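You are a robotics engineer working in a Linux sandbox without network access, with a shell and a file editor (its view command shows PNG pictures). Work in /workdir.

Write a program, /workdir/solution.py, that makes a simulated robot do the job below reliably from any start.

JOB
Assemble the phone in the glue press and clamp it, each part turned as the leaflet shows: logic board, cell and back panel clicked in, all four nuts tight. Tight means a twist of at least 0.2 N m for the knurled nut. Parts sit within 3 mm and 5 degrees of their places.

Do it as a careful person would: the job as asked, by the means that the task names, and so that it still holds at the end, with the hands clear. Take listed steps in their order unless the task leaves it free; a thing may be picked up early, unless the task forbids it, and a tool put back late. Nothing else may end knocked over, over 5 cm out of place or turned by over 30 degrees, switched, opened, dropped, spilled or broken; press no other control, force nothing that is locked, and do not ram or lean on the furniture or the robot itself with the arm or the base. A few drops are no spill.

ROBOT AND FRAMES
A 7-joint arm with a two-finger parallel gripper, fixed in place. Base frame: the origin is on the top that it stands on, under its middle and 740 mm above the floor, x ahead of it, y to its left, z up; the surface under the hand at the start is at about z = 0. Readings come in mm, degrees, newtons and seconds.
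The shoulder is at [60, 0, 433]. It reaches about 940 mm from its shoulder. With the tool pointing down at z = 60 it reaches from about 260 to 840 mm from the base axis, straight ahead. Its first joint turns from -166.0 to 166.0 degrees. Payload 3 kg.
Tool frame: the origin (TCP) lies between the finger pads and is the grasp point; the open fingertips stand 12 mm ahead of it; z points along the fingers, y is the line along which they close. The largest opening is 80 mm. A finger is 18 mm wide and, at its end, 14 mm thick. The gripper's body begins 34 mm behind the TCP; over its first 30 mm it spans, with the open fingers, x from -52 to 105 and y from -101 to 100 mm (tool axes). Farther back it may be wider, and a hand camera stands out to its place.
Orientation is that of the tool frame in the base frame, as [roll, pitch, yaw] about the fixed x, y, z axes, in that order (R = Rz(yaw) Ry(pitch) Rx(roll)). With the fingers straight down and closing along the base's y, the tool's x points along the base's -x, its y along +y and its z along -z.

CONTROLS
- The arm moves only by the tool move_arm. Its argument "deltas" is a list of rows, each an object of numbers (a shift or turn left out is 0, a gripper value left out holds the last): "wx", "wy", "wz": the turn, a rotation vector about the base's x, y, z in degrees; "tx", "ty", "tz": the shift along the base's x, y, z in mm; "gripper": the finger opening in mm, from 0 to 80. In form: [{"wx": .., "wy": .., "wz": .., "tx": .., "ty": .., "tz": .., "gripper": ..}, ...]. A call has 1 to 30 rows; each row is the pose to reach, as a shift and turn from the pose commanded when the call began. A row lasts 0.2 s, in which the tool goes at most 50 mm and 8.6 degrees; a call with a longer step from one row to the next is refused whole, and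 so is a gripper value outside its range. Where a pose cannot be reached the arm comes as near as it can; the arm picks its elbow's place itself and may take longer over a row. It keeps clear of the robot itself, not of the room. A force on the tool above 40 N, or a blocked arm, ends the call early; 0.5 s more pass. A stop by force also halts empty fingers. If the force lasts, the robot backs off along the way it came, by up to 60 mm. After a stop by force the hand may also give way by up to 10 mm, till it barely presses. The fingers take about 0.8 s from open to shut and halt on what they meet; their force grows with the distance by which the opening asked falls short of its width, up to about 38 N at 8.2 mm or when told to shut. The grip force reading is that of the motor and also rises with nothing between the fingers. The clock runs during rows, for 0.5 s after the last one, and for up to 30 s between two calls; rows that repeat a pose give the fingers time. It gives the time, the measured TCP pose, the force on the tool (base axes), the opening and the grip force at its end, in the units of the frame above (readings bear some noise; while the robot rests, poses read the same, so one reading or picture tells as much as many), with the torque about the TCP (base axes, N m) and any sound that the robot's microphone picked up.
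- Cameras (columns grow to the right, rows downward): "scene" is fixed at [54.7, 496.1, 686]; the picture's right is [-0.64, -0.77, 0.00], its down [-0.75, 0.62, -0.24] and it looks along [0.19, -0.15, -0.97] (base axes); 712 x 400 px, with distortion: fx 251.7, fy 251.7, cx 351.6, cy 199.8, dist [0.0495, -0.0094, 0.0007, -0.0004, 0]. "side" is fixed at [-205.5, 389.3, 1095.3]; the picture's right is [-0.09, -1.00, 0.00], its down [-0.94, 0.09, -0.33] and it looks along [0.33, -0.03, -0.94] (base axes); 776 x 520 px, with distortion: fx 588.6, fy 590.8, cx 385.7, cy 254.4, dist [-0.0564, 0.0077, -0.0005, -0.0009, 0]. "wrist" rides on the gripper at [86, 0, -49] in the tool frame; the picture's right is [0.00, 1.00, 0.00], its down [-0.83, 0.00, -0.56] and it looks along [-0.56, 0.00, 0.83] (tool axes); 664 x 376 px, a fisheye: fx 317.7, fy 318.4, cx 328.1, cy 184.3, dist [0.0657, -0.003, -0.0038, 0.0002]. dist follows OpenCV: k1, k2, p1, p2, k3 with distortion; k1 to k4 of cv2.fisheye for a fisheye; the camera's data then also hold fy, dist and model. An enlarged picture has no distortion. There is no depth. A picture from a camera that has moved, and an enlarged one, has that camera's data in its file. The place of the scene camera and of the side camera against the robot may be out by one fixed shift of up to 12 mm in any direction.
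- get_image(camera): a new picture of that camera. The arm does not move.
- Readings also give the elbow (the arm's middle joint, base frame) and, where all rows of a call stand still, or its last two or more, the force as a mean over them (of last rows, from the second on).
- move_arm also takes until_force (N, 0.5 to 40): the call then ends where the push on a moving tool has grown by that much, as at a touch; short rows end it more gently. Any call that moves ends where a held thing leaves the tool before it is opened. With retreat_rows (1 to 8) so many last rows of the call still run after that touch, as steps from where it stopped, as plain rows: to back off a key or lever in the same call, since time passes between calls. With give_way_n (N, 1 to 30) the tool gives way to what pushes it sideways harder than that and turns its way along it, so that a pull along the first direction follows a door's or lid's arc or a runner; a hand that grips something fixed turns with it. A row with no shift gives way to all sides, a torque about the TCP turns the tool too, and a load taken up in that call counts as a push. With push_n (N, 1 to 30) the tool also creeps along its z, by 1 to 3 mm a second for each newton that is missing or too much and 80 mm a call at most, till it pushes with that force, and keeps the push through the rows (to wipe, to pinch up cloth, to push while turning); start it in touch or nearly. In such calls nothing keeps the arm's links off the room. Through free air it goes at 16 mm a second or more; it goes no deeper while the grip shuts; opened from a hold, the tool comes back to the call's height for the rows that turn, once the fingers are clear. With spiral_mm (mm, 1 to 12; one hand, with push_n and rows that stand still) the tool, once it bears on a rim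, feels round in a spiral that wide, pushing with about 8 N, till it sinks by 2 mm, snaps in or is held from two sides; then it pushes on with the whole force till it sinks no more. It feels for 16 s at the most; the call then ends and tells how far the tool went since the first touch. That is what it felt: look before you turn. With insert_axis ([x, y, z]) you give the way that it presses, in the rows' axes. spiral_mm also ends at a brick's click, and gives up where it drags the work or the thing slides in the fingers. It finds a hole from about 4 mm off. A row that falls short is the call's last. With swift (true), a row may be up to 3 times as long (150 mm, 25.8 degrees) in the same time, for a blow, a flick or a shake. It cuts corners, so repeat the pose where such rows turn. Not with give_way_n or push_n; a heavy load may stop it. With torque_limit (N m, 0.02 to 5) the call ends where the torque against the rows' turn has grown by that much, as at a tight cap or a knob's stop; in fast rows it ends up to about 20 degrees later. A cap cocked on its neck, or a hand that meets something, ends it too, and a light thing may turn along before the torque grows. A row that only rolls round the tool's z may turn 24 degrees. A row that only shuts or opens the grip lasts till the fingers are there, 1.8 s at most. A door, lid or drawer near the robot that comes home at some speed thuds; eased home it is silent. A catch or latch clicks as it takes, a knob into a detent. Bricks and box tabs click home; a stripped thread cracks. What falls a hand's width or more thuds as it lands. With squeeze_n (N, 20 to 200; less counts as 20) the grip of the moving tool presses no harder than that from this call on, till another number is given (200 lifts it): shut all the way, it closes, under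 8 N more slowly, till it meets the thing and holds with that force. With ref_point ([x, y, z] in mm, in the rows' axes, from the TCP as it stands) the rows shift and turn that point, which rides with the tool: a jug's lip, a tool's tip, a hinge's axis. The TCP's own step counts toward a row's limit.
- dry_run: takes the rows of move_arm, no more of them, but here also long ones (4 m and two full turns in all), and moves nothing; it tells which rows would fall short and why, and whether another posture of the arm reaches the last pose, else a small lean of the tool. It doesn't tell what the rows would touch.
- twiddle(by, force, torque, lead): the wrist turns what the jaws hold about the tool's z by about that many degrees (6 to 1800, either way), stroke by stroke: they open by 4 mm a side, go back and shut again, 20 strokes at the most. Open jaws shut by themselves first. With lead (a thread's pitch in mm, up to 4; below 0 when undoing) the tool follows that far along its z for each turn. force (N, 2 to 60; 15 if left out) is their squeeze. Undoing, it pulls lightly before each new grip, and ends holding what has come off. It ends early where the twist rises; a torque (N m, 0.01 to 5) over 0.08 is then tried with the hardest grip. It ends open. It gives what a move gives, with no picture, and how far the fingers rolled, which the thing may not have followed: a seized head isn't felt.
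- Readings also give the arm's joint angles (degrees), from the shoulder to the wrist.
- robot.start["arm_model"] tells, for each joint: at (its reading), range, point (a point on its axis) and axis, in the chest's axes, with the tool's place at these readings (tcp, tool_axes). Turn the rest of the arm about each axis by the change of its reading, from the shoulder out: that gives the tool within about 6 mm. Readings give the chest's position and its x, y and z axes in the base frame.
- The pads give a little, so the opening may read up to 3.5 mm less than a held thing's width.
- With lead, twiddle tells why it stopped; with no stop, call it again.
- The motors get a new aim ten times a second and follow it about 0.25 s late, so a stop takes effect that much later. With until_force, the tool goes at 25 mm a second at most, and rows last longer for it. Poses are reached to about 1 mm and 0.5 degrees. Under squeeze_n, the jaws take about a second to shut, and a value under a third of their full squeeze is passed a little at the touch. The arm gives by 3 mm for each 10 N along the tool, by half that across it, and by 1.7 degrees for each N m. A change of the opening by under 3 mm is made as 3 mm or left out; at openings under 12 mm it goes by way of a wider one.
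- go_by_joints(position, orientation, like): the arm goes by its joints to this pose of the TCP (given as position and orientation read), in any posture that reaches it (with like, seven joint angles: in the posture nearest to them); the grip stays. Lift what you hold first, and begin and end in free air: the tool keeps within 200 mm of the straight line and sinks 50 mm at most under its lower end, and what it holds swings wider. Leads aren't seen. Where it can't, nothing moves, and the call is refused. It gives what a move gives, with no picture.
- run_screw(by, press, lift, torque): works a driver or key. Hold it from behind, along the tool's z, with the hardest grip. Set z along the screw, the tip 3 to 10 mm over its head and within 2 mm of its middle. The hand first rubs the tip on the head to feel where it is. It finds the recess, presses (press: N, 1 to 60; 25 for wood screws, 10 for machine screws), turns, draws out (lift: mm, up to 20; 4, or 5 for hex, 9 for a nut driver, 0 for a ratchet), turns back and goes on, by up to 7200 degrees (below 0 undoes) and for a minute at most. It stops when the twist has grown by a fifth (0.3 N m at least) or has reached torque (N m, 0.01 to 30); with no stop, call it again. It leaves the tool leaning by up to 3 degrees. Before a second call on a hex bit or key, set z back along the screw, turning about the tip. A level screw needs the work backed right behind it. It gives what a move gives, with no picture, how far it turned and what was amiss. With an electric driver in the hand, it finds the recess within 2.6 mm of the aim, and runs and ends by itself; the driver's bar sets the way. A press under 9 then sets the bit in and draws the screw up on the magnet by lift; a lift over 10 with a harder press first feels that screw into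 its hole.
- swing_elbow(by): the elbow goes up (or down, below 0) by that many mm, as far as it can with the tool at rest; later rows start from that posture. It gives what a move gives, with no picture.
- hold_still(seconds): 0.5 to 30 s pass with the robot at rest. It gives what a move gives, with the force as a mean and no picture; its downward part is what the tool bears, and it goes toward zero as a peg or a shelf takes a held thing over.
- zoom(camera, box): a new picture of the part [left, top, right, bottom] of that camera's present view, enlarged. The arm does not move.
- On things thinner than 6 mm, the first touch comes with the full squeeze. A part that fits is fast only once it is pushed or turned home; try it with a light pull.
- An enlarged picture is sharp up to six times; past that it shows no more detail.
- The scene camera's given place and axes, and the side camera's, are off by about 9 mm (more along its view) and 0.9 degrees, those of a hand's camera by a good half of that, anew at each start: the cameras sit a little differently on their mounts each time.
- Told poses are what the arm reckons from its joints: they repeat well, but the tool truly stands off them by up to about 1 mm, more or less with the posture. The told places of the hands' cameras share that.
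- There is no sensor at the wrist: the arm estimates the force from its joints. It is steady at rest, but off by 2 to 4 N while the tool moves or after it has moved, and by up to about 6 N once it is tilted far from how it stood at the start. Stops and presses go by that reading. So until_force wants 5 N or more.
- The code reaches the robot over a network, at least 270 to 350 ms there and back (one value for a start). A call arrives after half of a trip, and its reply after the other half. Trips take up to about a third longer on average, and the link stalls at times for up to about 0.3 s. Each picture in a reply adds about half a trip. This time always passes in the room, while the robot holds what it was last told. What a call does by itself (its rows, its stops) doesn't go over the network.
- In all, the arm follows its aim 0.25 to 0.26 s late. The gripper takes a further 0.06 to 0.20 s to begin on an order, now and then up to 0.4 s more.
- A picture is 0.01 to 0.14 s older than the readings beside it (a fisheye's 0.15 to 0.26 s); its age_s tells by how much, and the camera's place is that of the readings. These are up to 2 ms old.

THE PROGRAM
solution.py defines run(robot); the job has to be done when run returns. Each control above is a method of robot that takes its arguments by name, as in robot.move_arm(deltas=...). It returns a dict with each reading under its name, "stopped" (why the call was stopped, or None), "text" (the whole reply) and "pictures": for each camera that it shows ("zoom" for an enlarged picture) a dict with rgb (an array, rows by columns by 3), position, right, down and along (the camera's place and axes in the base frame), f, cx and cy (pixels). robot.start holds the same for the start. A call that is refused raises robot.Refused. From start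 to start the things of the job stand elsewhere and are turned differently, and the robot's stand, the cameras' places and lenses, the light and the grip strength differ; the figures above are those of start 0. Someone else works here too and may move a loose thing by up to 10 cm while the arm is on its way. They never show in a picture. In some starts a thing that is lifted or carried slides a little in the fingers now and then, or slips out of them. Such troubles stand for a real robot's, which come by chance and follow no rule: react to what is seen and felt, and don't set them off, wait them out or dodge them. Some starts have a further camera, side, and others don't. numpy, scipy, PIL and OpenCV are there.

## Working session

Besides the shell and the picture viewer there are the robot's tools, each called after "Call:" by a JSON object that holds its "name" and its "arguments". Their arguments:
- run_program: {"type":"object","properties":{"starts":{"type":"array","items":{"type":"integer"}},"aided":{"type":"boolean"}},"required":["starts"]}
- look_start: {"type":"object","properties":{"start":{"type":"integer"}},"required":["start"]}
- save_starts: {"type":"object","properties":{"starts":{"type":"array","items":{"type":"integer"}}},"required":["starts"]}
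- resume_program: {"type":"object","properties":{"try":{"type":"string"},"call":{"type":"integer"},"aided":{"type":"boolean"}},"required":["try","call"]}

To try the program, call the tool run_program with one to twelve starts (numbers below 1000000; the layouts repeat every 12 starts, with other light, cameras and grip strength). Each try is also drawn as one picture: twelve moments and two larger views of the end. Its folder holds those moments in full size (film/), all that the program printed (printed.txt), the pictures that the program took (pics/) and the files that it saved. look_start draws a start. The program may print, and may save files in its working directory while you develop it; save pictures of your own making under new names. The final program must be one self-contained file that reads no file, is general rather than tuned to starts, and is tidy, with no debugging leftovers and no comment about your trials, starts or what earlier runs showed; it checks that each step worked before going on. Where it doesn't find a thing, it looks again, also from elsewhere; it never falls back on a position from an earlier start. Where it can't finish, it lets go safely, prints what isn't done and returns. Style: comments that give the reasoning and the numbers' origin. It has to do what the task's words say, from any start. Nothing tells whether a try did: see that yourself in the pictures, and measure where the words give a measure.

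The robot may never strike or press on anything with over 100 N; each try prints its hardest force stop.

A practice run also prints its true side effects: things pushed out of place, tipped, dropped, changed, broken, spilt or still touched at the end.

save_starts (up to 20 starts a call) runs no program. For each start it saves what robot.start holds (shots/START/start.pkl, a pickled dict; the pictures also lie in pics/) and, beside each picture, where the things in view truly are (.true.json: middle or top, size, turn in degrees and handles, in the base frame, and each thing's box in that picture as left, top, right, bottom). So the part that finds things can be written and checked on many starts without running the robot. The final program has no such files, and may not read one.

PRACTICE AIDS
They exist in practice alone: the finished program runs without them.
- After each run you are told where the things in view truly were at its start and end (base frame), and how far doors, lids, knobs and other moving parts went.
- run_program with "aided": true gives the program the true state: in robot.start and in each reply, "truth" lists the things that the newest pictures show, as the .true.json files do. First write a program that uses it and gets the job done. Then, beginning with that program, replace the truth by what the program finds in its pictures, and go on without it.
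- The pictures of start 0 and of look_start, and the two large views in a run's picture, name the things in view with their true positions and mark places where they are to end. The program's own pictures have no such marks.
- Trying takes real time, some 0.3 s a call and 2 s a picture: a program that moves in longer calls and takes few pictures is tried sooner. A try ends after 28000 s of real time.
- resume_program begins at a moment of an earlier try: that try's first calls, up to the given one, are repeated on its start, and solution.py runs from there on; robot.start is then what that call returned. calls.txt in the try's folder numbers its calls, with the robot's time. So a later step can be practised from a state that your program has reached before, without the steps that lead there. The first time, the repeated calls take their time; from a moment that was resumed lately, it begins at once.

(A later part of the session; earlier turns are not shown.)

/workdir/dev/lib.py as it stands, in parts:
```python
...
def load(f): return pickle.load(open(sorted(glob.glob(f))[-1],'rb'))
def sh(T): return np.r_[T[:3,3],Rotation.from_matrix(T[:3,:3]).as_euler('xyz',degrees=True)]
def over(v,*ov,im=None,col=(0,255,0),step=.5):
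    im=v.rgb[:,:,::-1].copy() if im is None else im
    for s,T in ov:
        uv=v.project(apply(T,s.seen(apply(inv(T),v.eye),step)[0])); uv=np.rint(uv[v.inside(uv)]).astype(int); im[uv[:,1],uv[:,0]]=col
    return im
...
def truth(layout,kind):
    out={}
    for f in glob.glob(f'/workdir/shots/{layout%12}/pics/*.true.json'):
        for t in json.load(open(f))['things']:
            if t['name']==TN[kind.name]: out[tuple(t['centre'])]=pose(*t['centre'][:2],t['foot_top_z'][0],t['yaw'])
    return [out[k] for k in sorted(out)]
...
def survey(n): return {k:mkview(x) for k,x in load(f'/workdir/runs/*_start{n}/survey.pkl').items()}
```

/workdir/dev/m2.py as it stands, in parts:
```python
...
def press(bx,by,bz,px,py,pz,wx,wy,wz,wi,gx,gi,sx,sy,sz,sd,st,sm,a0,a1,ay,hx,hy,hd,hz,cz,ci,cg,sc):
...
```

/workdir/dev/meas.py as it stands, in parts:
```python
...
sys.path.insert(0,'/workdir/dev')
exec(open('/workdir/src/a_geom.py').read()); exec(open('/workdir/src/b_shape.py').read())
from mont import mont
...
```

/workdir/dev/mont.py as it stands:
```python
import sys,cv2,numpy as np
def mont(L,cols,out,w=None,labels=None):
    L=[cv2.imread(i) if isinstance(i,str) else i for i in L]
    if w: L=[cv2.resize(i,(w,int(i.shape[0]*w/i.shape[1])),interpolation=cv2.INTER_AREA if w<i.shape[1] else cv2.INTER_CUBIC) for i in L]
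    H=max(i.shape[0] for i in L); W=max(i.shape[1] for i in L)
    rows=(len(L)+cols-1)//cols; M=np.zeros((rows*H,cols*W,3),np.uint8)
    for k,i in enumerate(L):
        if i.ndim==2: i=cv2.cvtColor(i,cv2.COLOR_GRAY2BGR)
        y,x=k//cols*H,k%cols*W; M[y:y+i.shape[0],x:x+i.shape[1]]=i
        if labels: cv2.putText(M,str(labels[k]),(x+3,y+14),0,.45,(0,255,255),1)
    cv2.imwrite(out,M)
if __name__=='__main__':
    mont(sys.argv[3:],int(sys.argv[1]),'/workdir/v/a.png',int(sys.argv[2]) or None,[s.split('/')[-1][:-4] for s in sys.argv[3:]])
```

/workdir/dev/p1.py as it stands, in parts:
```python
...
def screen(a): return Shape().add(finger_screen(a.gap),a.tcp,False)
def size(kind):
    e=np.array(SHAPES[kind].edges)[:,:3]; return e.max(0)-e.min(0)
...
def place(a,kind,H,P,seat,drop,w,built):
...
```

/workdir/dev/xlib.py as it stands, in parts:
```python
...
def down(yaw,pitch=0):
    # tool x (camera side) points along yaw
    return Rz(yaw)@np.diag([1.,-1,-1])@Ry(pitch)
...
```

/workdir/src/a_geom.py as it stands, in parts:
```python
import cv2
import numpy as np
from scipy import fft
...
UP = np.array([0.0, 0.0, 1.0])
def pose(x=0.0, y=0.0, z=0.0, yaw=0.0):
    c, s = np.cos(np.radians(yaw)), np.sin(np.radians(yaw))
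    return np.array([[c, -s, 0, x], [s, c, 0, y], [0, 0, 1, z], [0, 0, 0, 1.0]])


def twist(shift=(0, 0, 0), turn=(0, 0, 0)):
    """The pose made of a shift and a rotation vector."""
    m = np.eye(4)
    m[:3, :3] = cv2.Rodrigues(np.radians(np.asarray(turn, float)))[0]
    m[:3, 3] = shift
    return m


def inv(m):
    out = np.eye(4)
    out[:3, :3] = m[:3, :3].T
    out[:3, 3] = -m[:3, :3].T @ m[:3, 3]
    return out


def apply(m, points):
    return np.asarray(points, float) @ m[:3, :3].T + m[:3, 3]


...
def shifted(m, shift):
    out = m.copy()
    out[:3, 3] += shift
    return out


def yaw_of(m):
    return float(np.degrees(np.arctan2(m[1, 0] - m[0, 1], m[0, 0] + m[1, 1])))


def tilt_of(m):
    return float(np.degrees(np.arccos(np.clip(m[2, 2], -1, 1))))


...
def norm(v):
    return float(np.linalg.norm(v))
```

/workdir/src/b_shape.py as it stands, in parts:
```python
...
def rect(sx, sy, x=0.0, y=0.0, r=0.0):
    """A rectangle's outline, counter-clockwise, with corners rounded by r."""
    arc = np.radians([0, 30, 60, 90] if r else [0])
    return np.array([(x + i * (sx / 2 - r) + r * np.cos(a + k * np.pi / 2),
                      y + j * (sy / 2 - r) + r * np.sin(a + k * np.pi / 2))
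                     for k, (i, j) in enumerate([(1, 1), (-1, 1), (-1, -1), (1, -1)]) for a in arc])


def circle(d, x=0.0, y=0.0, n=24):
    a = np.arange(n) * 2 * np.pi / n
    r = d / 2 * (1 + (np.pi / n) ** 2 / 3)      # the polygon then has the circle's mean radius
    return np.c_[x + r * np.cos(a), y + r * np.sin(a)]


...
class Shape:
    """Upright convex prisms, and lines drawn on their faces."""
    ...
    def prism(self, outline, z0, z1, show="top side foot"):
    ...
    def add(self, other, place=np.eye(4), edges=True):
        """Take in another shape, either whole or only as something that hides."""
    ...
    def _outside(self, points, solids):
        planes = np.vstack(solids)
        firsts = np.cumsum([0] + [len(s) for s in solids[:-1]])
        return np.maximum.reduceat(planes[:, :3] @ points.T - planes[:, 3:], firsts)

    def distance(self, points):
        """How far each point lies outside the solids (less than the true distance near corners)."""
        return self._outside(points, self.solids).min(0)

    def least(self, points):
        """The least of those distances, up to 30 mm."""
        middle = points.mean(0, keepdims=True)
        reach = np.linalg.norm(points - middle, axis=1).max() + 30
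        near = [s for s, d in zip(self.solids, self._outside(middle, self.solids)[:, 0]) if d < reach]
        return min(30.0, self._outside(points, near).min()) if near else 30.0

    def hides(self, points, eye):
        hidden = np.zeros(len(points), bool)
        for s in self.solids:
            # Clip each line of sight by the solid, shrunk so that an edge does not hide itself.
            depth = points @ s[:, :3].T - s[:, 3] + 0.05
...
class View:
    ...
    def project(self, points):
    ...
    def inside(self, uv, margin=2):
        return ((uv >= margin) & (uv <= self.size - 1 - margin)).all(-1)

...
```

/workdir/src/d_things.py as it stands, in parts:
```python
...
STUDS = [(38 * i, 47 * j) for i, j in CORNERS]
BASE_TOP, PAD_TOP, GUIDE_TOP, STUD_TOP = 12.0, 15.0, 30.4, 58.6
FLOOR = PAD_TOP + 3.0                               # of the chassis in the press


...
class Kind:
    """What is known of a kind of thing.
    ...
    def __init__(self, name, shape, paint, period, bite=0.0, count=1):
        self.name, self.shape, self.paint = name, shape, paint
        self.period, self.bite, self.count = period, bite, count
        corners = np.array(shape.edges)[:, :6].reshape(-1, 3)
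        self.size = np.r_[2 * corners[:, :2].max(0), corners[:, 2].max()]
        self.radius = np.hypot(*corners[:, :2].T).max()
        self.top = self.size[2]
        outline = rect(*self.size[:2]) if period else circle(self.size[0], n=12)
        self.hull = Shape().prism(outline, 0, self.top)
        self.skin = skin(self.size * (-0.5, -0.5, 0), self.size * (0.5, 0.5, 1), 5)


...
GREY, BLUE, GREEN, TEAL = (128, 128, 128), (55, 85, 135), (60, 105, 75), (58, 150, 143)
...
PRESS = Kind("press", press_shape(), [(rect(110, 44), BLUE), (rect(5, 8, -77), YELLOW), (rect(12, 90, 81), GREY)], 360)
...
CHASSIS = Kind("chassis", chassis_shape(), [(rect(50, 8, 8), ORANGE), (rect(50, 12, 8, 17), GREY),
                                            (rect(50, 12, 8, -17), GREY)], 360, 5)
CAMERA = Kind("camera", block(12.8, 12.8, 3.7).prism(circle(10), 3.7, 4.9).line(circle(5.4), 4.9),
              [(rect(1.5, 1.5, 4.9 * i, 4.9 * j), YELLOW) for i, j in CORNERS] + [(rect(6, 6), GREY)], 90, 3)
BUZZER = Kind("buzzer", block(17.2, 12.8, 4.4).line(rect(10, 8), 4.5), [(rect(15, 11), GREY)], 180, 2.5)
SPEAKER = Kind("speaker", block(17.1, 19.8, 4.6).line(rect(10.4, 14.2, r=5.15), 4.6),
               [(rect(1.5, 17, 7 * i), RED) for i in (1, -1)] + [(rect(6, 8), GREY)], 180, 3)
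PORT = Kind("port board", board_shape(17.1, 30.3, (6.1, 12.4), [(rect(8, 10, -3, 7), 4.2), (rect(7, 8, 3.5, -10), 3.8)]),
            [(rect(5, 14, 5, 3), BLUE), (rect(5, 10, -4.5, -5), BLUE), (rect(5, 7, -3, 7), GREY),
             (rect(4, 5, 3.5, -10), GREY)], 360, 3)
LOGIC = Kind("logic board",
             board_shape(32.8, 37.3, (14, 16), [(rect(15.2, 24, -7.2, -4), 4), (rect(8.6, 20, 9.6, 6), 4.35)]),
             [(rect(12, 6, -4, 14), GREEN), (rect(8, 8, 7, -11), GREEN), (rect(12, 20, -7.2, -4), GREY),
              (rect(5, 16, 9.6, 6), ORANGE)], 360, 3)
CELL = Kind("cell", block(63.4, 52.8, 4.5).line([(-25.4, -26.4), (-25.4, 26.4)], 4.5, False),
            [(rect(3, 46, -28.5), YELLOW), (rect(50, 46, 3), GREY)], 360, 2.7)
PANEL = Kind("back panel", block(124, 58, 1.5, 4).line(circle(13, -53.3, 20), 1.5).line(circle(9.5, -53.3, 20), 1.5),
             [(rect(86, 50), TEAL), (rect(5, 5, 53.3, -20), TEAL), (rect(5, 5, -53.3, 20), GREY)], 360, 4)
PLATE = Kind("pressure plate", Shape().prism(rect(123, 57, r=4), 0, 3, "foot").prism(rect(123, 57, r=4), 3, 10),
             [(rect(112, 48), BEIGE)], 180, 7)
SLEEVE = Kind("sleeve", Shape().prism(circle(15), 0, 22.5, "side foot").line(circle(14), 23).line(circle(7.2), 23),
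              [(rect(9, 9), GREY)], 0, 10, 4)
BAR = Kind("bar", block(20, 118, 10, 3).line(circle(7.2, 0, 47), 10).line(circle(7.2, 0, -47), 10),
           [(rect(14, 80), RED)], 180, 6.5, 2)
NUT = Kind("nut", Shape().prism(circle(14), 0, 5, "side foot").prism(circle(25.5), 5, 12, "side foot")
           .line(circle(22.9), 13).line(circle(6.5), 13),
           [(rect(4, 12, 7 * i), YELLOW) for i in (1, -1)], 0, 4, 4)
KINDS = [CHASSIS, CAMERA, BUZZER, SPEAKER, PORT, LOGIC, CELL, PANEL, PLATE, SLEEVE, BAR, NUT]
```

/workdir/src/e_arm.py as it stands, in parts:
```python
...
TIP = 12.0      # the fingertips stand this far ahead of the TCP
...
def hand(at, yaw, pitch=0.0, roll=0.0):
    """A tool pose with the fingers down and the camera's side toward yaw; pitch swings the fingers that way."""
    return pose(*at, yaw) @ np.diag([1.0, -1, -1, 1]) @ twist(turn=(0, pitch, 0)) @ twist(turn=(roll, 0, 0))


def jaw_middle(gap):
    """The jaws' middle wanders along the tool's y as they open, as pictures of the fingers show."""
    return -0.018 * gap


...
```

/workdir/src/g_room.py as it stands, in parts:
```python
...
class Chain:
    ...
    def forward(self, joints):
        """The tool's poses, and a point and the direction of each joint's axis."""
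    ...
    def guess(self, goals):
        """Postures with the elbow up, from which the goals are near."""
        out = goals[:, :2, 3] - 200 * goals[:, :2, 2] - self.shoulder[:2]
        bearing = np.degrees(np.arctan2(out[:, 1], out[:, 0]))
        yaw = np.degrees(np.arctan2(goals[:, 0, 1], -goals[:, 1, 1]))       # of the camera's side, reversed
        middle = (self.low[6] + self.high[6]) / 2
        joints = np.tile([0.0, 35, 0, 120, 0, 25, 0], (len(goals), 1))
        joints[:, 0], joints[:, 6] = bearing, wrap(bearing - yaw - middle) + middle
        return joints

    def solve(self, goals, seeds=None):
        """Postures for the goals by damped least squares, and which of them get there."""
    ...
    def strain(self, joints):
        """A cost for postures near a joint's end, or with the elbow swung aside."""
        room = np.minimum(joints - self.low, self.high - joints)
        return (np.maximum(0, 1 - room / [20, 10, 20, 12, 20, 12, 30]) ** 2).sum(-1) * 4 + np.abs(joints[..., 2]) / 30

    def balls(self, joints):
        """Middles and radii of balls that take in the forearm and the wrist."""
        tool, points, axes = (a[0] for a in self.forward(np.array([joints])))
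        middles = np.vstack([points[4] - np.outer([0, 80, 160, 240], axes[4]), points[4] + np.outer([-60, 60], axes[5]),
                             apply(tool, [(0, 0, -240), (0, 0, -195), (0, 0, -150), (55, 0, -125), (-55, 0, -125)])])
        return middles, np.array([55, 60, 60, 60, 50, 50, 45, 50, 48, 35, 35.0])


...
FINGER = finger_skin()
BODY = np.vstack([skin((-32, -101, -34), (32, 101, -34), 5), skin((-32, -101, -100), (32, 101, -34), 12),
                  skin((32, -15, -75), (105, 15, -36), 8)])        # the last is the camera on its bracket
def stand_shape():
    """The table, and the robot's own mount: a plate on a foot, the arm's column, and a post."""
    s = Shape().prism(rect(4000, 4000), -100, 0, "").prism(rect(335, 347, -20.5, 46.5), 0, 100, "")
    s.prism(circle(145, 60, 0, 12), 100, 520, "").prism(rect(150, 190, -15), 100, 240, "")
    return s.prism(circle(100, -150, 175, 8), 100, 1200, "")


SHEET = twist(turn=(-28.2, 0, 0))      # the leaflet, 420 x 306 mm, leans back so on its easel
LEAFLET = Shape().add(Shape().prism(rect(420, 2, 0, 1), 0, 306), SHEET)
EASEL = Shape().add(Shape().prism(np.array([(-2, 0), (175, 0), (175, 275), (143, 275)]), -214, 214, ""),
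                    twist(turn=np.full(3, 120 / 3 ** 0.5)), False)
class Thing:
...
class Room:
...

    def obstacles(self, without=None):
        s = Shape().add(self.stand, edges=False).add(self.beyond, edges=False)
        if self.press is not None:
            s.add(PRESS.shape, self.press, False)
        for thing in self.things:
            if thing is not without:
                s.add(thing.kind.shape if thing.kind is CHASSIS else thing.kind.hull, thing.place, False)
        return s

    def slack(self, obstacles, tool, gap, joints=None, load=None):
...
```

View /workdir/start0/pics/000_side.png

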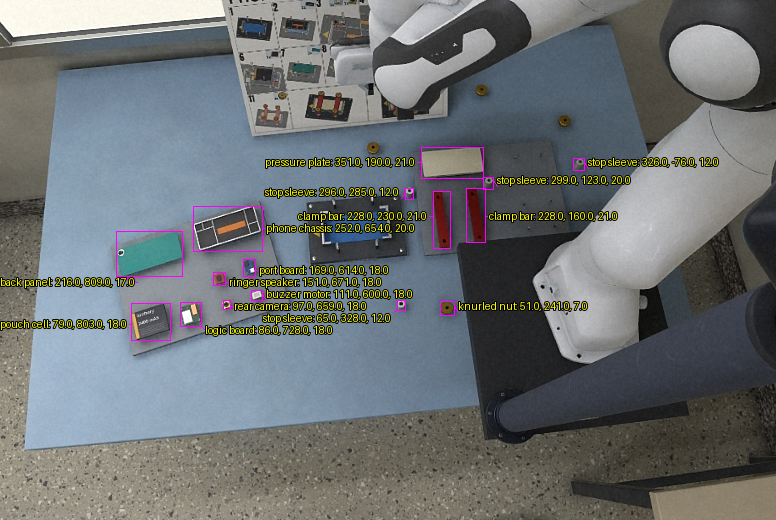

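```bash
cd /workdir && python3 - <<'E'
import re
def sub(f,a,b):
    s=open(f).read(); assert s.count(a)==1,(f,a,s.count(a)); open(f,'w').write(s.replace(a,b))
sub('src/a_geom.py','import cv2\n','from collections import namedtuple\n\nimport cv2\n')
# faster hiding test
sub('src/b_shape.py','''    def least(self, points):
        """The least of those distances, up to 30 mm."""
        middle = points.mean(0, keepdims=True)
        reach = np.linalg.norm(points - middle, axis=1).max() + 30
        near = [s for s, d in zip(self.solids, self._outside(middle, self.solids)[:, 0]) if d < reach]
        return min(30.0, self._outside(points, near).min()) if near else 30.0

    def hides(self, points, eye):
        hidden = np.zeros(len(points), bool)
        for s in self.solids:
''','''    def _near(self, points, reach):
        return [s for s, d in zip(self.solids, self._outside(points, self.solids).min(1)) if d < reach]

    def least(self, points):
        """The least of those distances, up to 30 mm."""
        middle = points.mean(0, keepdims=True)
        near = self._near(middle, np.linalg.norm(points - middle, axis=1).max() + 30)
        return min(30.0, self._outside(points, near).min()) if near else 30.0

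    def hides(self, points, eye):
        hidden = np.zeros(len(points), bool)
        if not self.solids or not len(points):
            return hidden
        middle = points.mean(0)
        reach = np.linalg.norm(points - middle, axis=1).max() + norm(eye - middle) / 30
        for s in self._near(np.linspace(middle, eye, 16), reach):
''')
sub('src/g_room.py','''    """The table, and the robot's own mount: a plate on a foot, the arm's column, and a post."""
    s = Shape().prism(rect(4000, 4000), -100, 0, "").prism(rect(335, 347, -20.5, 46.5), 0, 100, "")
''','''    """The robot's own mount: a plate on a foot, the arm's column, and a post."""
    s = Shape().prism(rect(335, 347, -20.5, 46.5), 0, 100, "")
''')
sub('src/g_room.py','''EASEL = Shape().add(Shape().prism(np.array([(-2, 0), (175, 0), (175, 275), (143, 275)]), -214, 214, ""),''',
'''EASEL = Shape().add(Shape().prism(np.array([(-8, 0), (180, 0), (180, 278), (139, 278)]), -222, 222, ""),''')
sub('src/g_room.py','''LEAFLET = Shape().add(Shape().prism(rect(420, 2, 0, 1), 0, 306), SHEET)\n''','')
sub('src/g_room.py','''    def obstacles(self, without=None):
        s = Shape().add(self.stand, edges=False).add(self.beyond, edges=False)
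        if self.press is not None:
            s.add(PRESS.shape, self.press, False)
        for thing in self.things:
            if thing is not without:
                s.add(thing.kind.shape if thing.kind is CHASSIS else thing.kind.hull, thing.place, False)
        return s
''','''    def screen(self, *without):
        """All that stands on the table."""
        s = Shape().add(self.stand, edges=False).add(self.beyond, edges=False)
        if self.press is not None and PRESS not in without:
            s.add(PRESS.shape, self.press, False)
        for thing in self.things:
            if thing not in without:
                s.add(thing.kind.solid, thing.place, False)
        return s

    def obstacles(self, without=None, floor=TRAY_TOP):
        """The same with the table, which counts as high as the trays since their places are not mapped."""
        return self.screen(without).prism(rect(4000, 4000), -100, floor - 0.5, "")
''')
sub('src/g_room.py','''        return (np.maximum(0, 1 - room / [20, 10, 20, 12, 20, 12, 30]) ** 2).sum(-1) * 4 + np.abs(joints[..., 2]) / 30''',
'''        ends = (np.maximum(0, 1 - room / [20, 10, 20, 12, 20, 12, 30]) ** 2).sum(-1)
        return 4 * ends + np.abs(joints[..., 2]) / 30 + 3 * (np.abs(joints[..., 4]) > 100)''')
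sub('src/g_room.py','''near a joint's end, or with the elbow swung aside."""''','''near a joint's end, with the elbow swung aside or with the wrist turned over."""''')
sub('src/d_things.py','''FLOOR = PAD_TOP + 3.0                               # of the chassis in the press
''','''FLOOR, RIM = PAD_TOP + 3.0, PAD_TOP + 8.0           # of the chassis in the press
TRAY_TOP, RAIL_TOP = 8.0, 16.0                      # the parts are laid out on rails, on two trays
''')
sub('src/d_things.py','''        self.hull = Shape().prism(outline, 0, self.top)
''','''        self.solid = Shape().prism(outline, 0, self.top)        # what the fingers keep clear of
''')
sub('src/d_things.py','''CAMERA = Kind(''','''CHASSIS.solid = CHASSIS.shape   # the fingers may reach into it
CAMERA = Kind(''')
sub('src/d_things.py','''(rect(5, 5, -53.3, 20), GREY)], 360, 4)''','''(rect(5, 5, -53.3, 20), GREY)], 360, 3.5)''')
sub('src/d_things.py','''KINDS = [CHASSIS, CAMERA, BUZZER, SPEAKER, PORT, LOGIC, CELL, PANEL, PLATE, SLEEVE, BAR, NUT]''',
'''# The most telling looks first: a plain grey thing is easily seen in a detail of another.
KINDS = [PANEL, CHASSIS, PLATE, CELL, BAR, LOGIC, PORT, SPEAKER, CAMERA, NUT, SLEEVE, BUZZER]

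# The leaflet's steps: each kind with its seat in the press. A nut slides on till its thread takes, 6.9 mm down.
STEPS = ([(CHASSIS, pose(0, 0, PAD_TOP)),
          (CAMERA, pose(-53, 20, FLOOR)), (BUZZER, pose(-35.25, 20, FLOOR)),
          (SPEAKER, pose(50.8, -16.5, FLOOR)), (PORT, pose(50.8, 11.25, FLOOR)),
          (LOGIC, pose(-43, -7.75, FLOOR)), (CELL, pose(7.8, 0, FLOOR)),
          (PANEL, pose(0, 0, RIM + 0.4)), (PLATE, pose(0, 0, RIM + 2))]
         + [(SLEEVE, pose(x, y, BASE_TOP)) for x, y in STUDS]
         + [(BAR, pose(x, 0, BASE_TOP + SLEEVE.top)) for x in (-38, 38)]
         + [(NUT, pose(x, y, STUD_TOP - 6.9)) for x, y in STUDS])
LOOSE_FITS, CLICK_FITS = (CAMERA, BUZZER, SPEAKER, PORT), (LOGIC, CELL, PANEL)''')
E
cat > src/i_plan.py <<'E'
# ----------------------------------------------------------------------------
# Choosing how to hold a thing, so that the hand has room both where it lies and where it goes.
# ----------------------------------------------------------------------------

# Far things are reached only with the fingers leaning out, things beside the robot's mount with them
# leaning in. Leaning the other way, past 24 degrees, would put the camera on the table.
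PITCHES = (0, 8, -8, 16, -16, 24, -24, 32, 40, 48, 56, 64, 72)
OPEN_TO_TAKE, OPEN_TO_LEAVE = 7.0, 3.5      # beyond the thing's width; the jaws make no step under 3 mm
CARRY = STUD_TOP + 8                        # the height of a load's underside on its way
MOST_DROP = 15.0                            # from the guides' tops to the chassis's floor, and a little

# A pose to work at: its posture, the shift that takes the hand clear, and how far a load has to fall from it.
Way = namedtuple("Way", "cost tool joints back drop")
NO_WAY = Way(np.inf, None, None, None, 0)


def fingers_at(point, yaw, pitch):
    """The tool pose whose fingertips reach down to the point. Leaning fingers work with their lower corner."""
    side, corner = np.copysign(1, pitch), np.interp(abs(pitch), (0, 24, 48, 72), (-9, -3, 0.5, 3.5))
    return pose(*point, yaw) @ hand((side * corner, 0, 0), 0, pitch) @ twist((9 * side, 0, -TIP))


def lean_cost(tools):
    lean = np.degrees(np.arccos(np.clip(-tools[..., 2, 2], -1, 1)))
    return lean / 25 + (lean / 35) ** 2


def grips_of(kind):
    """Tool poses in the thing's frame, the widths that they span, and costs for being off its middle or shallow."""
    found = []
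    for yaw in (0, 90, 180, 270) if kind.period else (0,):
        length, width = kind.size[1::-1] if yaw % 180 else kind.size[:2]
        step = 3 if length < 40 else 10
        steps = int((length / 2 - 3) / step) if kind.period else 0
        for off in np.arange(-steps, steps + 1) * step if width + OPEN_TO_TAKE < 80 else ():
            for pitch in PITCHES:
                for share in (1, 0.6):
                    tool = pose(yaw=yaw) @ fingers_at((off, 0, kind.top - share * kind.bite), 0, pitch)
                    found.append((tool @ twist((0, -jaw_middle(width), 0)), width,
                                  4 * abs(off) / length + 4 * (1 - share)))
    return [np.array(column) for column in zip(*found)]


def turns_of(kind):
    """A round thing may be taken, and put down, at any turn."""
    return np.array([pose(yaw=yaw) for yaw in ((0,) if kind.period else range(0, 360, 15))])


class Planner:
    def __init__(self, room):
        self.room, self.chain = room, room.chain

    def postures(self, tools, weight=1.0):
        """Postures for an array of tool poses, and their costs: endless where the arm does not reach."""
        joints, there = self.chain.solve(tools.reshape(-1, 4, 4))
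        costs = np.where(there, self.chain.strain(joints), np.inf).reshape(tools.shape[:-2])
        return joints.reshape(costs.shape + (7,)), costs + weight * lean_cost(tools)

    @staticmethod
    def cheapest(judge, tools, joints, costs):
        """The best of the ways that `judge` makes of the poses; it can only add to their costs."""
        best = NO_WAY
        for k in np.argsort(costs):
            if costs[k] >= best.cost:
                break
            best = min(best, judge(costs[k], tools[k], joints[k]), key=lambda way: way.cost)
        return best

    def leaves(self, obstacles, tool, joints, gap, back):
        """Whether the hand can go straight back from the pose by that shift."""
        tools = [shifted(tool, back * share) for share in (0.3, 0.6, 1)]
        postures, there = self.chain.solve(tools, joints)
        return (there.all() and np.abs(postures - joints).max() < 40
                and all(self.room.slack(obstacles, t, gap, q) > 0.5 for t, q in zip(tools, postures)))

    def taker(self, thing, width):
        """A judge of poses to take the thing from."""
        # A thing that reaches no higher than a tray lies on the table itself.
        low = apply(thing.place, thing.kind.skin)[:, 2].max() < TRAY_TOP + 1
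        obstacles, gap = self.room.obstacles(floor=0 if low else TRAY_TOP), width + OPEN_TO_TAKE

        def judge(cost, tool, joints):
            slack = self.room.slack(obstacles, tool, gap, joints)
            for way in (UP, -tool[:3, 2]) if slack >= 1 else ():
                back = way * max(40, (CARRY - thing.place[2, 3]) / max(way[2], 0.6))
                if self.leaves(obstacles, tool, joints, gap, back):
                    return Way(cost + max(0, 3 - slack) / 2, tool, joints, back, 0)
            return NO_WAY
        return judge

    def putter(self, thing, place, width):
        """A judge of poses to put the thing down from. Where the fingers have no room, they let go higher up."""
        obstacles, gap = self.room.obstacles(thing, 0), width + OPEN_TO_LEAVE + 1.5

        def judge(cost, tool, joints):
            def free(drop):
                return self.room.slack(obstacles, shifted(tool, UP * drop), gap, joints) >= 0.7

            low, drop = 0.0, 0.0 if free(0) else MOST_DROP
            if drop and not free(drop):
                return NO_WAY
            while drop - low > 0.3:
                low, drop = (low, (low + drop) / 2) if free((low + drop) / 2) else ((low + drop) / 2, drop)
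            tool, back = shifted(tool, UP * drop), UP * max(25, CARRY - place[2, 3] - drop)
            return Way(cost + 0.4 * drop, tool, joints, back, drop) if self.leaves(
                obstacles, tool, joints, gap, back) else NO_WAY
        return judge

    def way_to_take(self, thing, place=None):
        """The best way to take the thing, with the cost of then putting it at the place, and the width held."""
        (grips, widths, costs), turns = grips_of(thing.kind), turns_of(thing.kind)
        takes = thing.place @ turns @ grips[:, None]
        takes = (takes, *self.postures(takes))
        least = costs + takes[2].min(1)
        if place is not None:
            puts = place @ turns @ grips[:, None]
            puts = (puts, *self.postures(puts, 2))
            least += puts[2].min(1)
        takers = {width: self.taker(thing, width) for width in set(widths)}
        putters = {width: self.putter(thing, place, width) for width in set(widths)}
        best = NO_WAY, 0
        for k in np.argsort(least):
            if least[k] >= best[0].cost:
                break
            way = self.cheapest(takers[widths[k]], *(part[k] for part in takes))
            cost = costs[k] + way.cost
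            if place is not None and cost < best[0].cost:
                cost += self.cheapest(putters[widths[k]], *(part[k] for part in puts)).cost
            if cost < best[0].cost:
                best = way._replace(cost=cost), widths[k]
        return best

    def way_to_put(self, thing, hold, width, places):
        """The best way to put the thing, as it is held, at one of the places."""
        tools = (np.array(places)[:, None] @ turns_of(thing.kind) @ inv(hold)).reshape(-1, 4, 4)
        return self.cheapest(self.putter(thing, places[0], width), tools, *self.postures(tools, 2))
E
cat >> dev/lib.py <<'E'
def mkroom(n):
    S=survey(n); room=Room(load(f'/workdir/shots/{n}/start.pkl')); P=S['P']; P=pose(*P[:2,3],0,yaw_of(P))
    if n in(2,9): P=pose(450,-230,0,180)
    room.press=P; room.beyond=Shape().add(EASEL,S['Lf'],False).add(Shape().prism(rect(4000,1000,0,900),0,2000),P,False)
    old=load(f'/tmp/sight_all.pkl')[n]
    for k in KINDS:
        L=[T for s,T in old['nut'][:4]] if k is NUT else [shifted(T,-UP*.0) for T in truth(n,k)]
        for T in L:
            if k is NUT and tilt_of(T)<24: T=pose(*T[:2,3],8*(T[2,3]>4),0)
            if k.period: T=pose(*T[:2,3],16,yaw_of(T))
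            room.things.append(Thing(k,T))
    return room
E
ls /tmp/sight*; cat > dev/t9.py <<'E'
exec(open('/workdir/dev/lib.py').read())
for n in map(int,sys.argv[1:]):
    room=mkroom(n); pl=Planner(room); t=time.time(); line=''
    for kind,seat in STEPS:
        th=next(x for x in room.things if x.kind is kind and x.seat is None); G=room.press@seat
        way,w=pl.way_to_take(th,G)
        if way.tool is None:
            way,w=pl.way_to_take(th); line+=f' {kind.name[:4]}:NONE({way.cost:.0f})'
        else:
            H=inv(way.tool)@th.place; p=pl.way_to_put(th,H,w,[G]); g=inv(H)
            line+=f' {kind.name[:4]}:{way.cost:.0f}'+(f'p{180-tilt_of(g):.0f}' if tilt_of(g)<179 else '')+(f'd{p.drop:.0f}' if p.drop else '')
        th.place=G; th.seat=seat
    print(n,round(time.time()-t),line,flush=True)
E
python3 - <<'E'
import pickle,glob
o={}
for f in glob.glob('/tmp/sight[0-9]*.pkl'): o.update(pickle.load(open(f,'rb')))
print(sorted(o)); pickle.dump(o,open('/tmp/sight_all.pkl','wb'))
E
export OMP_NUM_THREADS=1 OPENBLAS_NUM_THREADS=1; (python3 dev/t9.py 0 1 2 3 4 5 > /tmp/o1 2>&1 &  python3 dev/t9.py 6 7 8 9 10 11 > /tmp/o2 2>&1; wait); cat /tmp/o1 /tmp/o2
```

```text
/tmp/sight0.pkl
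/tmp/sight6.pkl
[0, 1, 2, 3, 4, 5, 6, 7, 8, 9, 10, 11]
0 71  chas:0 came:5d11 buzz:3d5 spea:5d12 port:5d12 logi:5d12 cell:3p8d4 back:6p16 pres:4p8 slee:0 slee:0 slee:1 slee:1 bar:3 bar:1 nut:8p24 nut:1 nut:1 nut:12p48
1 64  chas:2 came:5d11 buzz:3d5 spea:5d12 port:5d12 logi:5d12 cell:4p8d4 back:4p8 pres:1p8 slee:1 slee:0 slee:0 slee:4p24 bar:3 bar:1 nut:10p24 nut:1 nut:1 nut:3p16
2 64  chas:0 came:5d11 buzz:3d5 spea:5d12 port:5d12 logi:5d12 cell:2d4 back:2p8 pres:1p8 slee:0 slee:8p24 slee:0 slee:0 bar:1 bar:0 nut:1 nut:0 nut:1 nut:1
3 62  chas:0 came:5d11 buzz:3d5 spea:5d12 port:5d12 logi:5d12 cell:7p8d4 back:1 pres:2p8 slee:5p24 slee:1 slee:9p32 slee:0 bar:3p8 bar:1 nut:2p8 nut:2 nut:7p8 nut:1
4 60  chas:5p8 came:5d11 buzz:3d5 spea:5d12 port:5d12 logi:5d12 cell:2d4 back:5p8 pres:1p8 slee:0 slee:1p8 slee:0 slee:0 bar:2p8 bar:1 nut:1 nut:3p24 nut:5p24 nut:6p24
5 37  chas:2p8 came:5d11 buzz:3d5 spea:5d12 port:5d12 logi:5d12 cell:2d4 back:NONE(8) pres:1p8 slee:NONE(inf) slee:3p16 slee:1 slee:0 bar:3 bar:1 nut:3p8 nut:4p24 nut:3p8 nut:5p24
6 49  chas:1p8 came:5d11 buzz:3d5 spea:5d12 port:5d12 logi:5d12 cell:2d4 back:NONE(1) pres:1p8 slee:0 slee:2p8 slee:0 slee:0 bar:4 bar:1 nut:6p32 nut:1 nut:7p32 nut:0
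7 46  chas:1 came:11p32d11 buzz:9p32d6 spea:10p8d12 port:8p8d12 logi:11p8d12 cell:5p16d3 back:1 pres:1 slee:2 slee:1 slee:5p16d4 slee:0 bar:5p24 bar:0 nut:2p8 nut:1p8 nut:NONE(inf) nut:1
8 87  chas:NONE(0) came:11p24d10 buzz:7p24d5 spea:8p16d12 port:8p16d12 logi:11p24d12 cell:5p16d4 back:NONE(0) pres:NONE(0) slee:2p8 slee:5p16d2 slee:10p32 slee:2 bar:3p16 bar:6p24 nut:3p8 nut:3p16 nut:7p16 nut:1p8
9 51  chas:0 came:5d11 buzz:3d5 spea:5d12 port:5d12 logi:5d12 cell:3p8d4 back:9p24 pres:1p8 slee:4p16 slee:0 slee:0 slee:0 bar:1 bar:0 nut:1 nut:1 nut:0 nut:0
10 51  chas:0 came:5d11 buzz:3d5 spea:5d12 port:5d12 logi:5d12 cell:2d4 back:1 pres:4 slee:4p16 slee:0 slee:0 slee:0 bar:2p8 bar:0 nut:1 nut:2p8 nut:1 nut:0
11 68  chas:1 came:5d11 buzz:3d5 spea:5d12 port:5d12 logi:5d12 cell:2d4 back:1 pres:1p8 slee:0 slee:1 slee:7p16 slee:0 bar:3 bar:1 nut:3p16 nut:1 nut:2p8 nut:8p16
```

```bash
cd /workdir && sed -i 's/step = 3 if length < 40 else 10/step = 3 if length < 40 else 6/' src/i_plan.py && cat > dev/t10.py <<'E'
exec(open('/workdir/dev/lib.py').read())
def why(n,th,room):
    pl=Planner(room); grips,widths,costs=grips_of(th.kind); T=th.place@turns_of(th.kind)@grips[:,None]; J,C=pl.postures(T)
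    ob=room.obstacles(); print(n,th.kind.name,sh(th.place),'reach',np.isfinite(C).sum())
    rows=[]
    for i,k in zip(*np.nonzero(np.isfinite(C))):
        t=T[i,k]; f=np.vstack([(FINGER+(0,widths[i]/2+3.5,0))*(1,s,1) for s in(1,-1)]); m,r=room.chain.balls(J[i,k])
        rows.append((room.slack(ob,t,widths[i]+7,J[i,k]),C[i,k],180-tilt_of(t),k*15,ob.least(apply(t,f)),ob.least(apply(t,BODY)),(ob.distance(m)-r).min(),(ob.distance(m)-r).argmin(),*J[i,k]))
    for r in sorted(rows,reverse=True)[:6]: print(np.round(r,1))
room=mkroom(5); why(5,[t for t in room.things if t.kind is SLEEVE][0],room)
room=mkroom(7); why(7,[t for t in room.things if t.kind is NUT][2],room)
room=mkroom(6); th=[t for t in room.things if t.kind is PANEL][0]; pl=Planner(room)
print(room.chain.low,room.chain.high)
for P in (th.place,room.press@pose(0,0,23)):
  for yaw in(0,180):
    T=np.array([P@fingers_at((0,0,0),yaw,0)]); print(room.chain.guess(T),room.chain.solve(T))
E
python3 dev/t10.py
```

```text
5 sleeve [165.  48.   0.   0.   0. -55.] reach 278
[  -9.    10.    40.   225.     0.7   -7.5   19.9    4.     3.    59.3   -2.6  134.9 -159.3  -26.9 -191. ]
[  -9.     9.7   40.   225.     0.7   -7.5   20.1    4.     4.9   58.6   -4.7  135.9 -155.5  -27.5 -195.1]
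[ -15.6    7.7   32.   225.     0.4  -14.1   25.6    9.     2.6   54.3   -3.5  141.7 -152.7  -17.6 -198.6]
[ -16.8   11.3   40.   240.     2.7  -15.3   12.4    4.    19.4   59.7   -9.6  134.4 -153.9  -29.3 -201.1]
[ -16.8   11.3   40.   240.     2.7  -15.3   16.8    4.    18.8   58.9   -8.8  134.7 -155.6  -29.3 -199.5]
[ -16.8    7.7   32.   225.     0.4  -15.3   25.6    9.     2.    53.6   -2.4  141.9 -155.6  -17.7 -195.3]
7 nut [ 532.06 -454.62    0.      0.      0.      0.  ] reach 304
[ -13.6    1.6   24.   270.     2.7    0.1   -8.6   10.   -51.    66.5    4.5   73.4   13.5   59.2 -147.4]
[ -13.7    1.6   24.   255.     3.1   -0.8   -8.7   10.   -52.4   64.1    5.3   79.1   18.8   52.5 -138. ]
[ -13.7    1.6   24.   255.     1.5   -0.8   -8.7   10.   -52.4   64.3    5.3   78.9   18.8   52.4 -138. ]
[ -13.8    1.7   24.   240.    -0.1  -10.5   -8.8   10.   -53.8   62.1    6.7   84.6   23.9   44.6 -128.9]
[ -13.8    1.7   24.   240.    -0.1   -9.8   -8.8   10.   -53.7   61.9    6.7   84.8   23.9   44.7 -128.9]
[ -14.     1.6   24.   270.     1.5    0.1   -9.     5.   -51.    66.7    4.5   73.2   13.5   59.2 -147.4]
[-164.  -99. -164.    6. -164.  -33. -209.] [164.  99. 164. 174. 164. 179. 119.]
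[[  26.85   35.      0.    120.      0.     25.   -222.15]] (array([[  26.15,   79.3 ,   -4.71,   46.04, -162.  ,  -31.  , -207.  ]]), array([False]))
[[ 26.85  35.     0.   120.     0.    25.   -42.15]] (array([[   8.52,   97.  ,   60.55,   34.22,  -70.14,   65.57, -207.  ]]), array([False]))
[[  17.26   35.      0.    120.      0.     25.   -207.76]] (array([[  17.92,   45.27,    1.05,  113.84, -162.  ,  -16.14, -207.  ]]), array([False]))
[[ 17.26  35.     0.   120.     0.    25.   -27.76]] (array([[  10.29,   38.85,   -1.74,  142.28,  -44.87,   -1.56, -171.21]]), array([ True]))
```

```bash
cd /workdir && python3 - <<'E'
exec(open('/workdir/dev/lib.py').read())
room=mkroom(7); c=room.chain; T=c.forward(c.at[None])[0]; print(c.at,c.guess(T))
S=survey(7); print(sh(inv(S['P'])@S['Lf']))
ims=[]
p=np.array([532,-454,6.])
for v in S['scan']+[S['leaf']]:
    if v.inside(v.project(p)):
        im=v.rgb[:,:,::-1].copy(); cv2.circle(im,tuple(int(x) for x in v.project(p)),30,(0,0,255),1)
        E=Shape().add(Shape().prism(np.array([(-8, 0), (180, 0), (180, 278), (139, 278)]), -222, 222),twist(turn=np.full(3, 120 / 3 ** 0.5)))
        ims.append(over(v,(E,S['Lf']),im=im,step=2))
print(len(ims)); cv2.imwrite('v/a.png',np.hstack(ims[:2]))
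for n in range(12):
    room=mkroom(n); L=survey(n)['Lf']
    print(n,[apply(inv(L),t.place[:3,3])[:2].round() for t in room.things if not t.kind.period and apply(inv(L),t.place[:3,3])[1]>-60])
E
```

```text
[-58.88 -14.58  -0.24 150.63  -0.06  43.93 -59.04] [[-59.11  35.     0.   120.     0.    25.   120.91]]
[  3.04 232.72  -0.08  -0.03  -0.01  -2.79]
4
0 [array([293.,  57.]), array([462., -37.])]
1 [array([277., -31.]), array([ 77., -54.]), array([549.,  30.]), array([511.,  17.]), array([167., -50.])]
2 [array([254., -59.]), array([280.,  54.])]
3 [array([293.,  63.]), array([ 21., -57.])]
4 [array([275., -55.]), array([102., -57.])]
5 [array([131., -40.]), array([321., -10.])]
6 [array([219., -38.])]
7 [array([506., -23.]), array([248.,  79.]), array([303.,  13.]), array([357., -36.])]
8 [array([309.,   7.]), array([-79., -39.]), array([377.,  30.])]
9 [array([358.,  54.]), array([147., -44.]), array([305., -11.])]
10 [array([450.,  -8.])]
11 [array([312., -37.]), array([293.,  43.]), array([136., -35.])]
```

View /workdir/v/a.png

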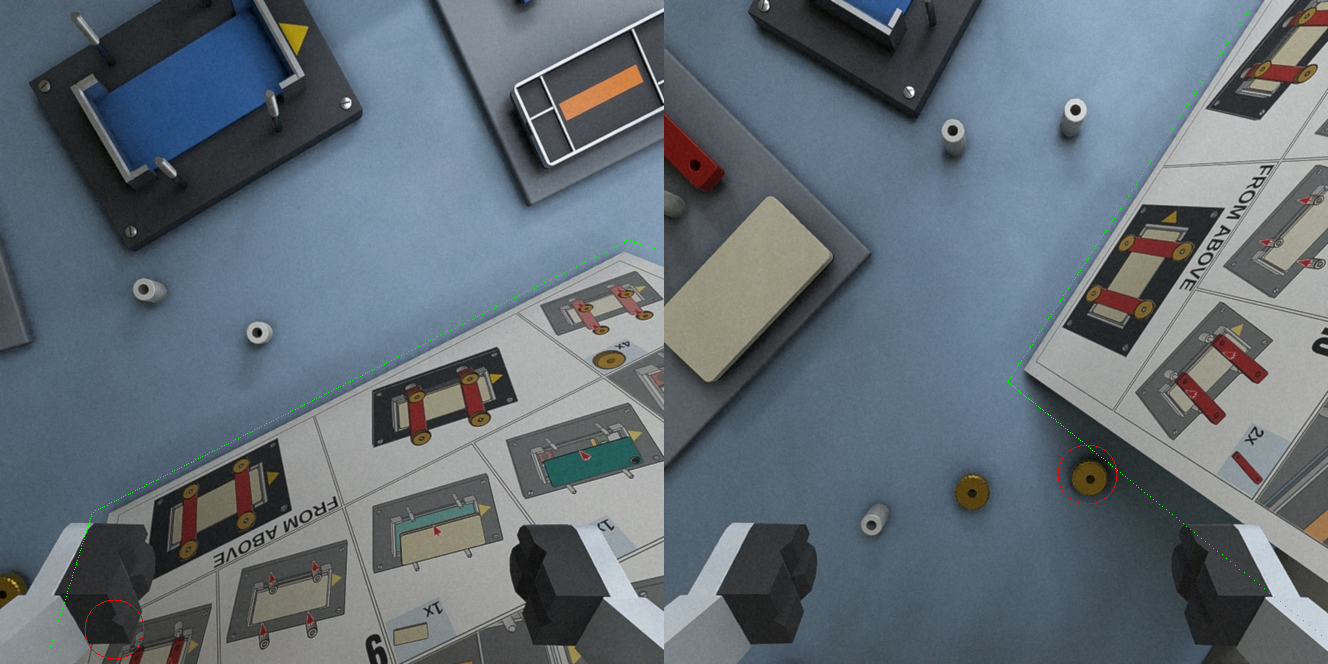

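```bash
cd /workdir && python3 - <<'E'
def sub(f,a,b):
    s=open(f).read(); assert s.count(a)==1,(f,a,s.count(a)); open(f,'w').write(s.replace(a,b))
sub('src/g_room.py','np.arctan2(goals[:, 0, 1], -goals[:, 1, 1]))       #','np.arctan2(-goals[:, 0, 1], goals[:, 1, 1]))       #')
E
cat > dev/sub.py <<'E'
def sub(f,a,b):
    f='/workdir/'+f; s=open(f).read(); assert s.count(a)==1,(f,a,s.count(a)); open(f,'w').write(s.replace(a,b))
E
export OMP_NUM_THREADS=1 OPENBLAS_NUM_THREADS=1; (python3 dev/t9.py 0 1 2 3 4 5 > /tmp/o1 2>&1 &  python3 dev/t9.py 6 7 8 9 10 11 > /tmp/o2 2>&1; wait); cat /tmp/o1 /tmp/o2; python3 dev/t10.py | head -14
```

```text
Still running in the background as job /tmp/bash_jobs.1000/14957d7a18d9 (pid 3495).
```

```bash
cat /tmp/o1 /tmp/o2
```

```text
0 94  chas:0 came:5d11 buzz:3d5 spea:5d12 port:5d12 logi:5d12 cell:3p8d4 back:4p16 pres:0 slee:0 slee:0 slee:1 slee:0 bar:2 bar:0 nut:3p16 nut:1 nut:1 nut:5p24
1 95  chas:0 came:5d11 buzz:3d5 spea:5d12 port:5d12 logi:5d12 cell:3p8d4 back:2p8 pres:0 slee:0 slee:0 slee:0 slee:0 bar:3 bar:1 nut:9p24 nut:1 nut:1 nut:1
2 134  chas:0 came:5d11 buzz:3d5 spea:5d12 port:5d12 logi:5d12 cell:1d4 back:2p8 pres:0 slee:0 slee:6p24 slee:0 slee:0 bar:0 bar:0 nut:1 nut:0 nut:1 nut:1
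3 128  chas:0 came:5d11 buzz:3d5 spea:5d12 port:5d12 logi:5d12 cell:3p8d4 back:0 pres:0 slee:5p24 slee:0 slee:10p32 slee:0 bar:3 bar:1 nut:2p8 nut:1 nut:9p24 nut:1
6 88  chas:0 came:5d11 buzz:3d5 spea:5d12 port:5d12 logi:5d12 cell:1d4 back:2p8 pres:0 slee:0 slee:0 slee:0 slee:0 bar:3p8 bar:1 nut:6p32 nut:1 nut:6p24 nut:0
7 65  chas:1 came:9p24d11 buzz:8p24d5 spea:7p8d12 port:8p8d12 logi:9p24d12 cell:2d4 back:1 pres:1 slee:0 slee:1 slee:5p24 slee:0 bar:2 bar:0 nut:2p8 nut:2p8 nut:NONE(inf) nut:1
8 103  chas:NONE(0) came:10p16d11 buzz:7p24d5 spea:8p16d12 port:7p8d12 logi:11p24d12 cell:6p16d4 back:12p16d10 pres:6p16d3 slee:4p16d1 slee:4p24 slee:10p32 slee:1 bar:5p24 bar:3 nut:3p16 nut:3p16 nut:7p16 nut:2p8
9 131  chas:0 came:5d11 buzz:3d5 spea:5d12 port:5d12 logi:5d12 cell:3p8d4 back:7p8d10 pres:0 slee:4p16d1 slee:0 slee:0 slee:0 bar:0 bar:0 nut:1 nut:1 nut:0 nut:0
10 136  chas:0 came:5d11 buzz:3d5 spea:5d12 port:5d12 logi:5d12 cell:2d4 back:1 pres:0 slee:4p16d1 slee:0 slee:0 slee:0 bar:2 bar:0 nut:1 nut:2p8 nut:1 nut:0
```

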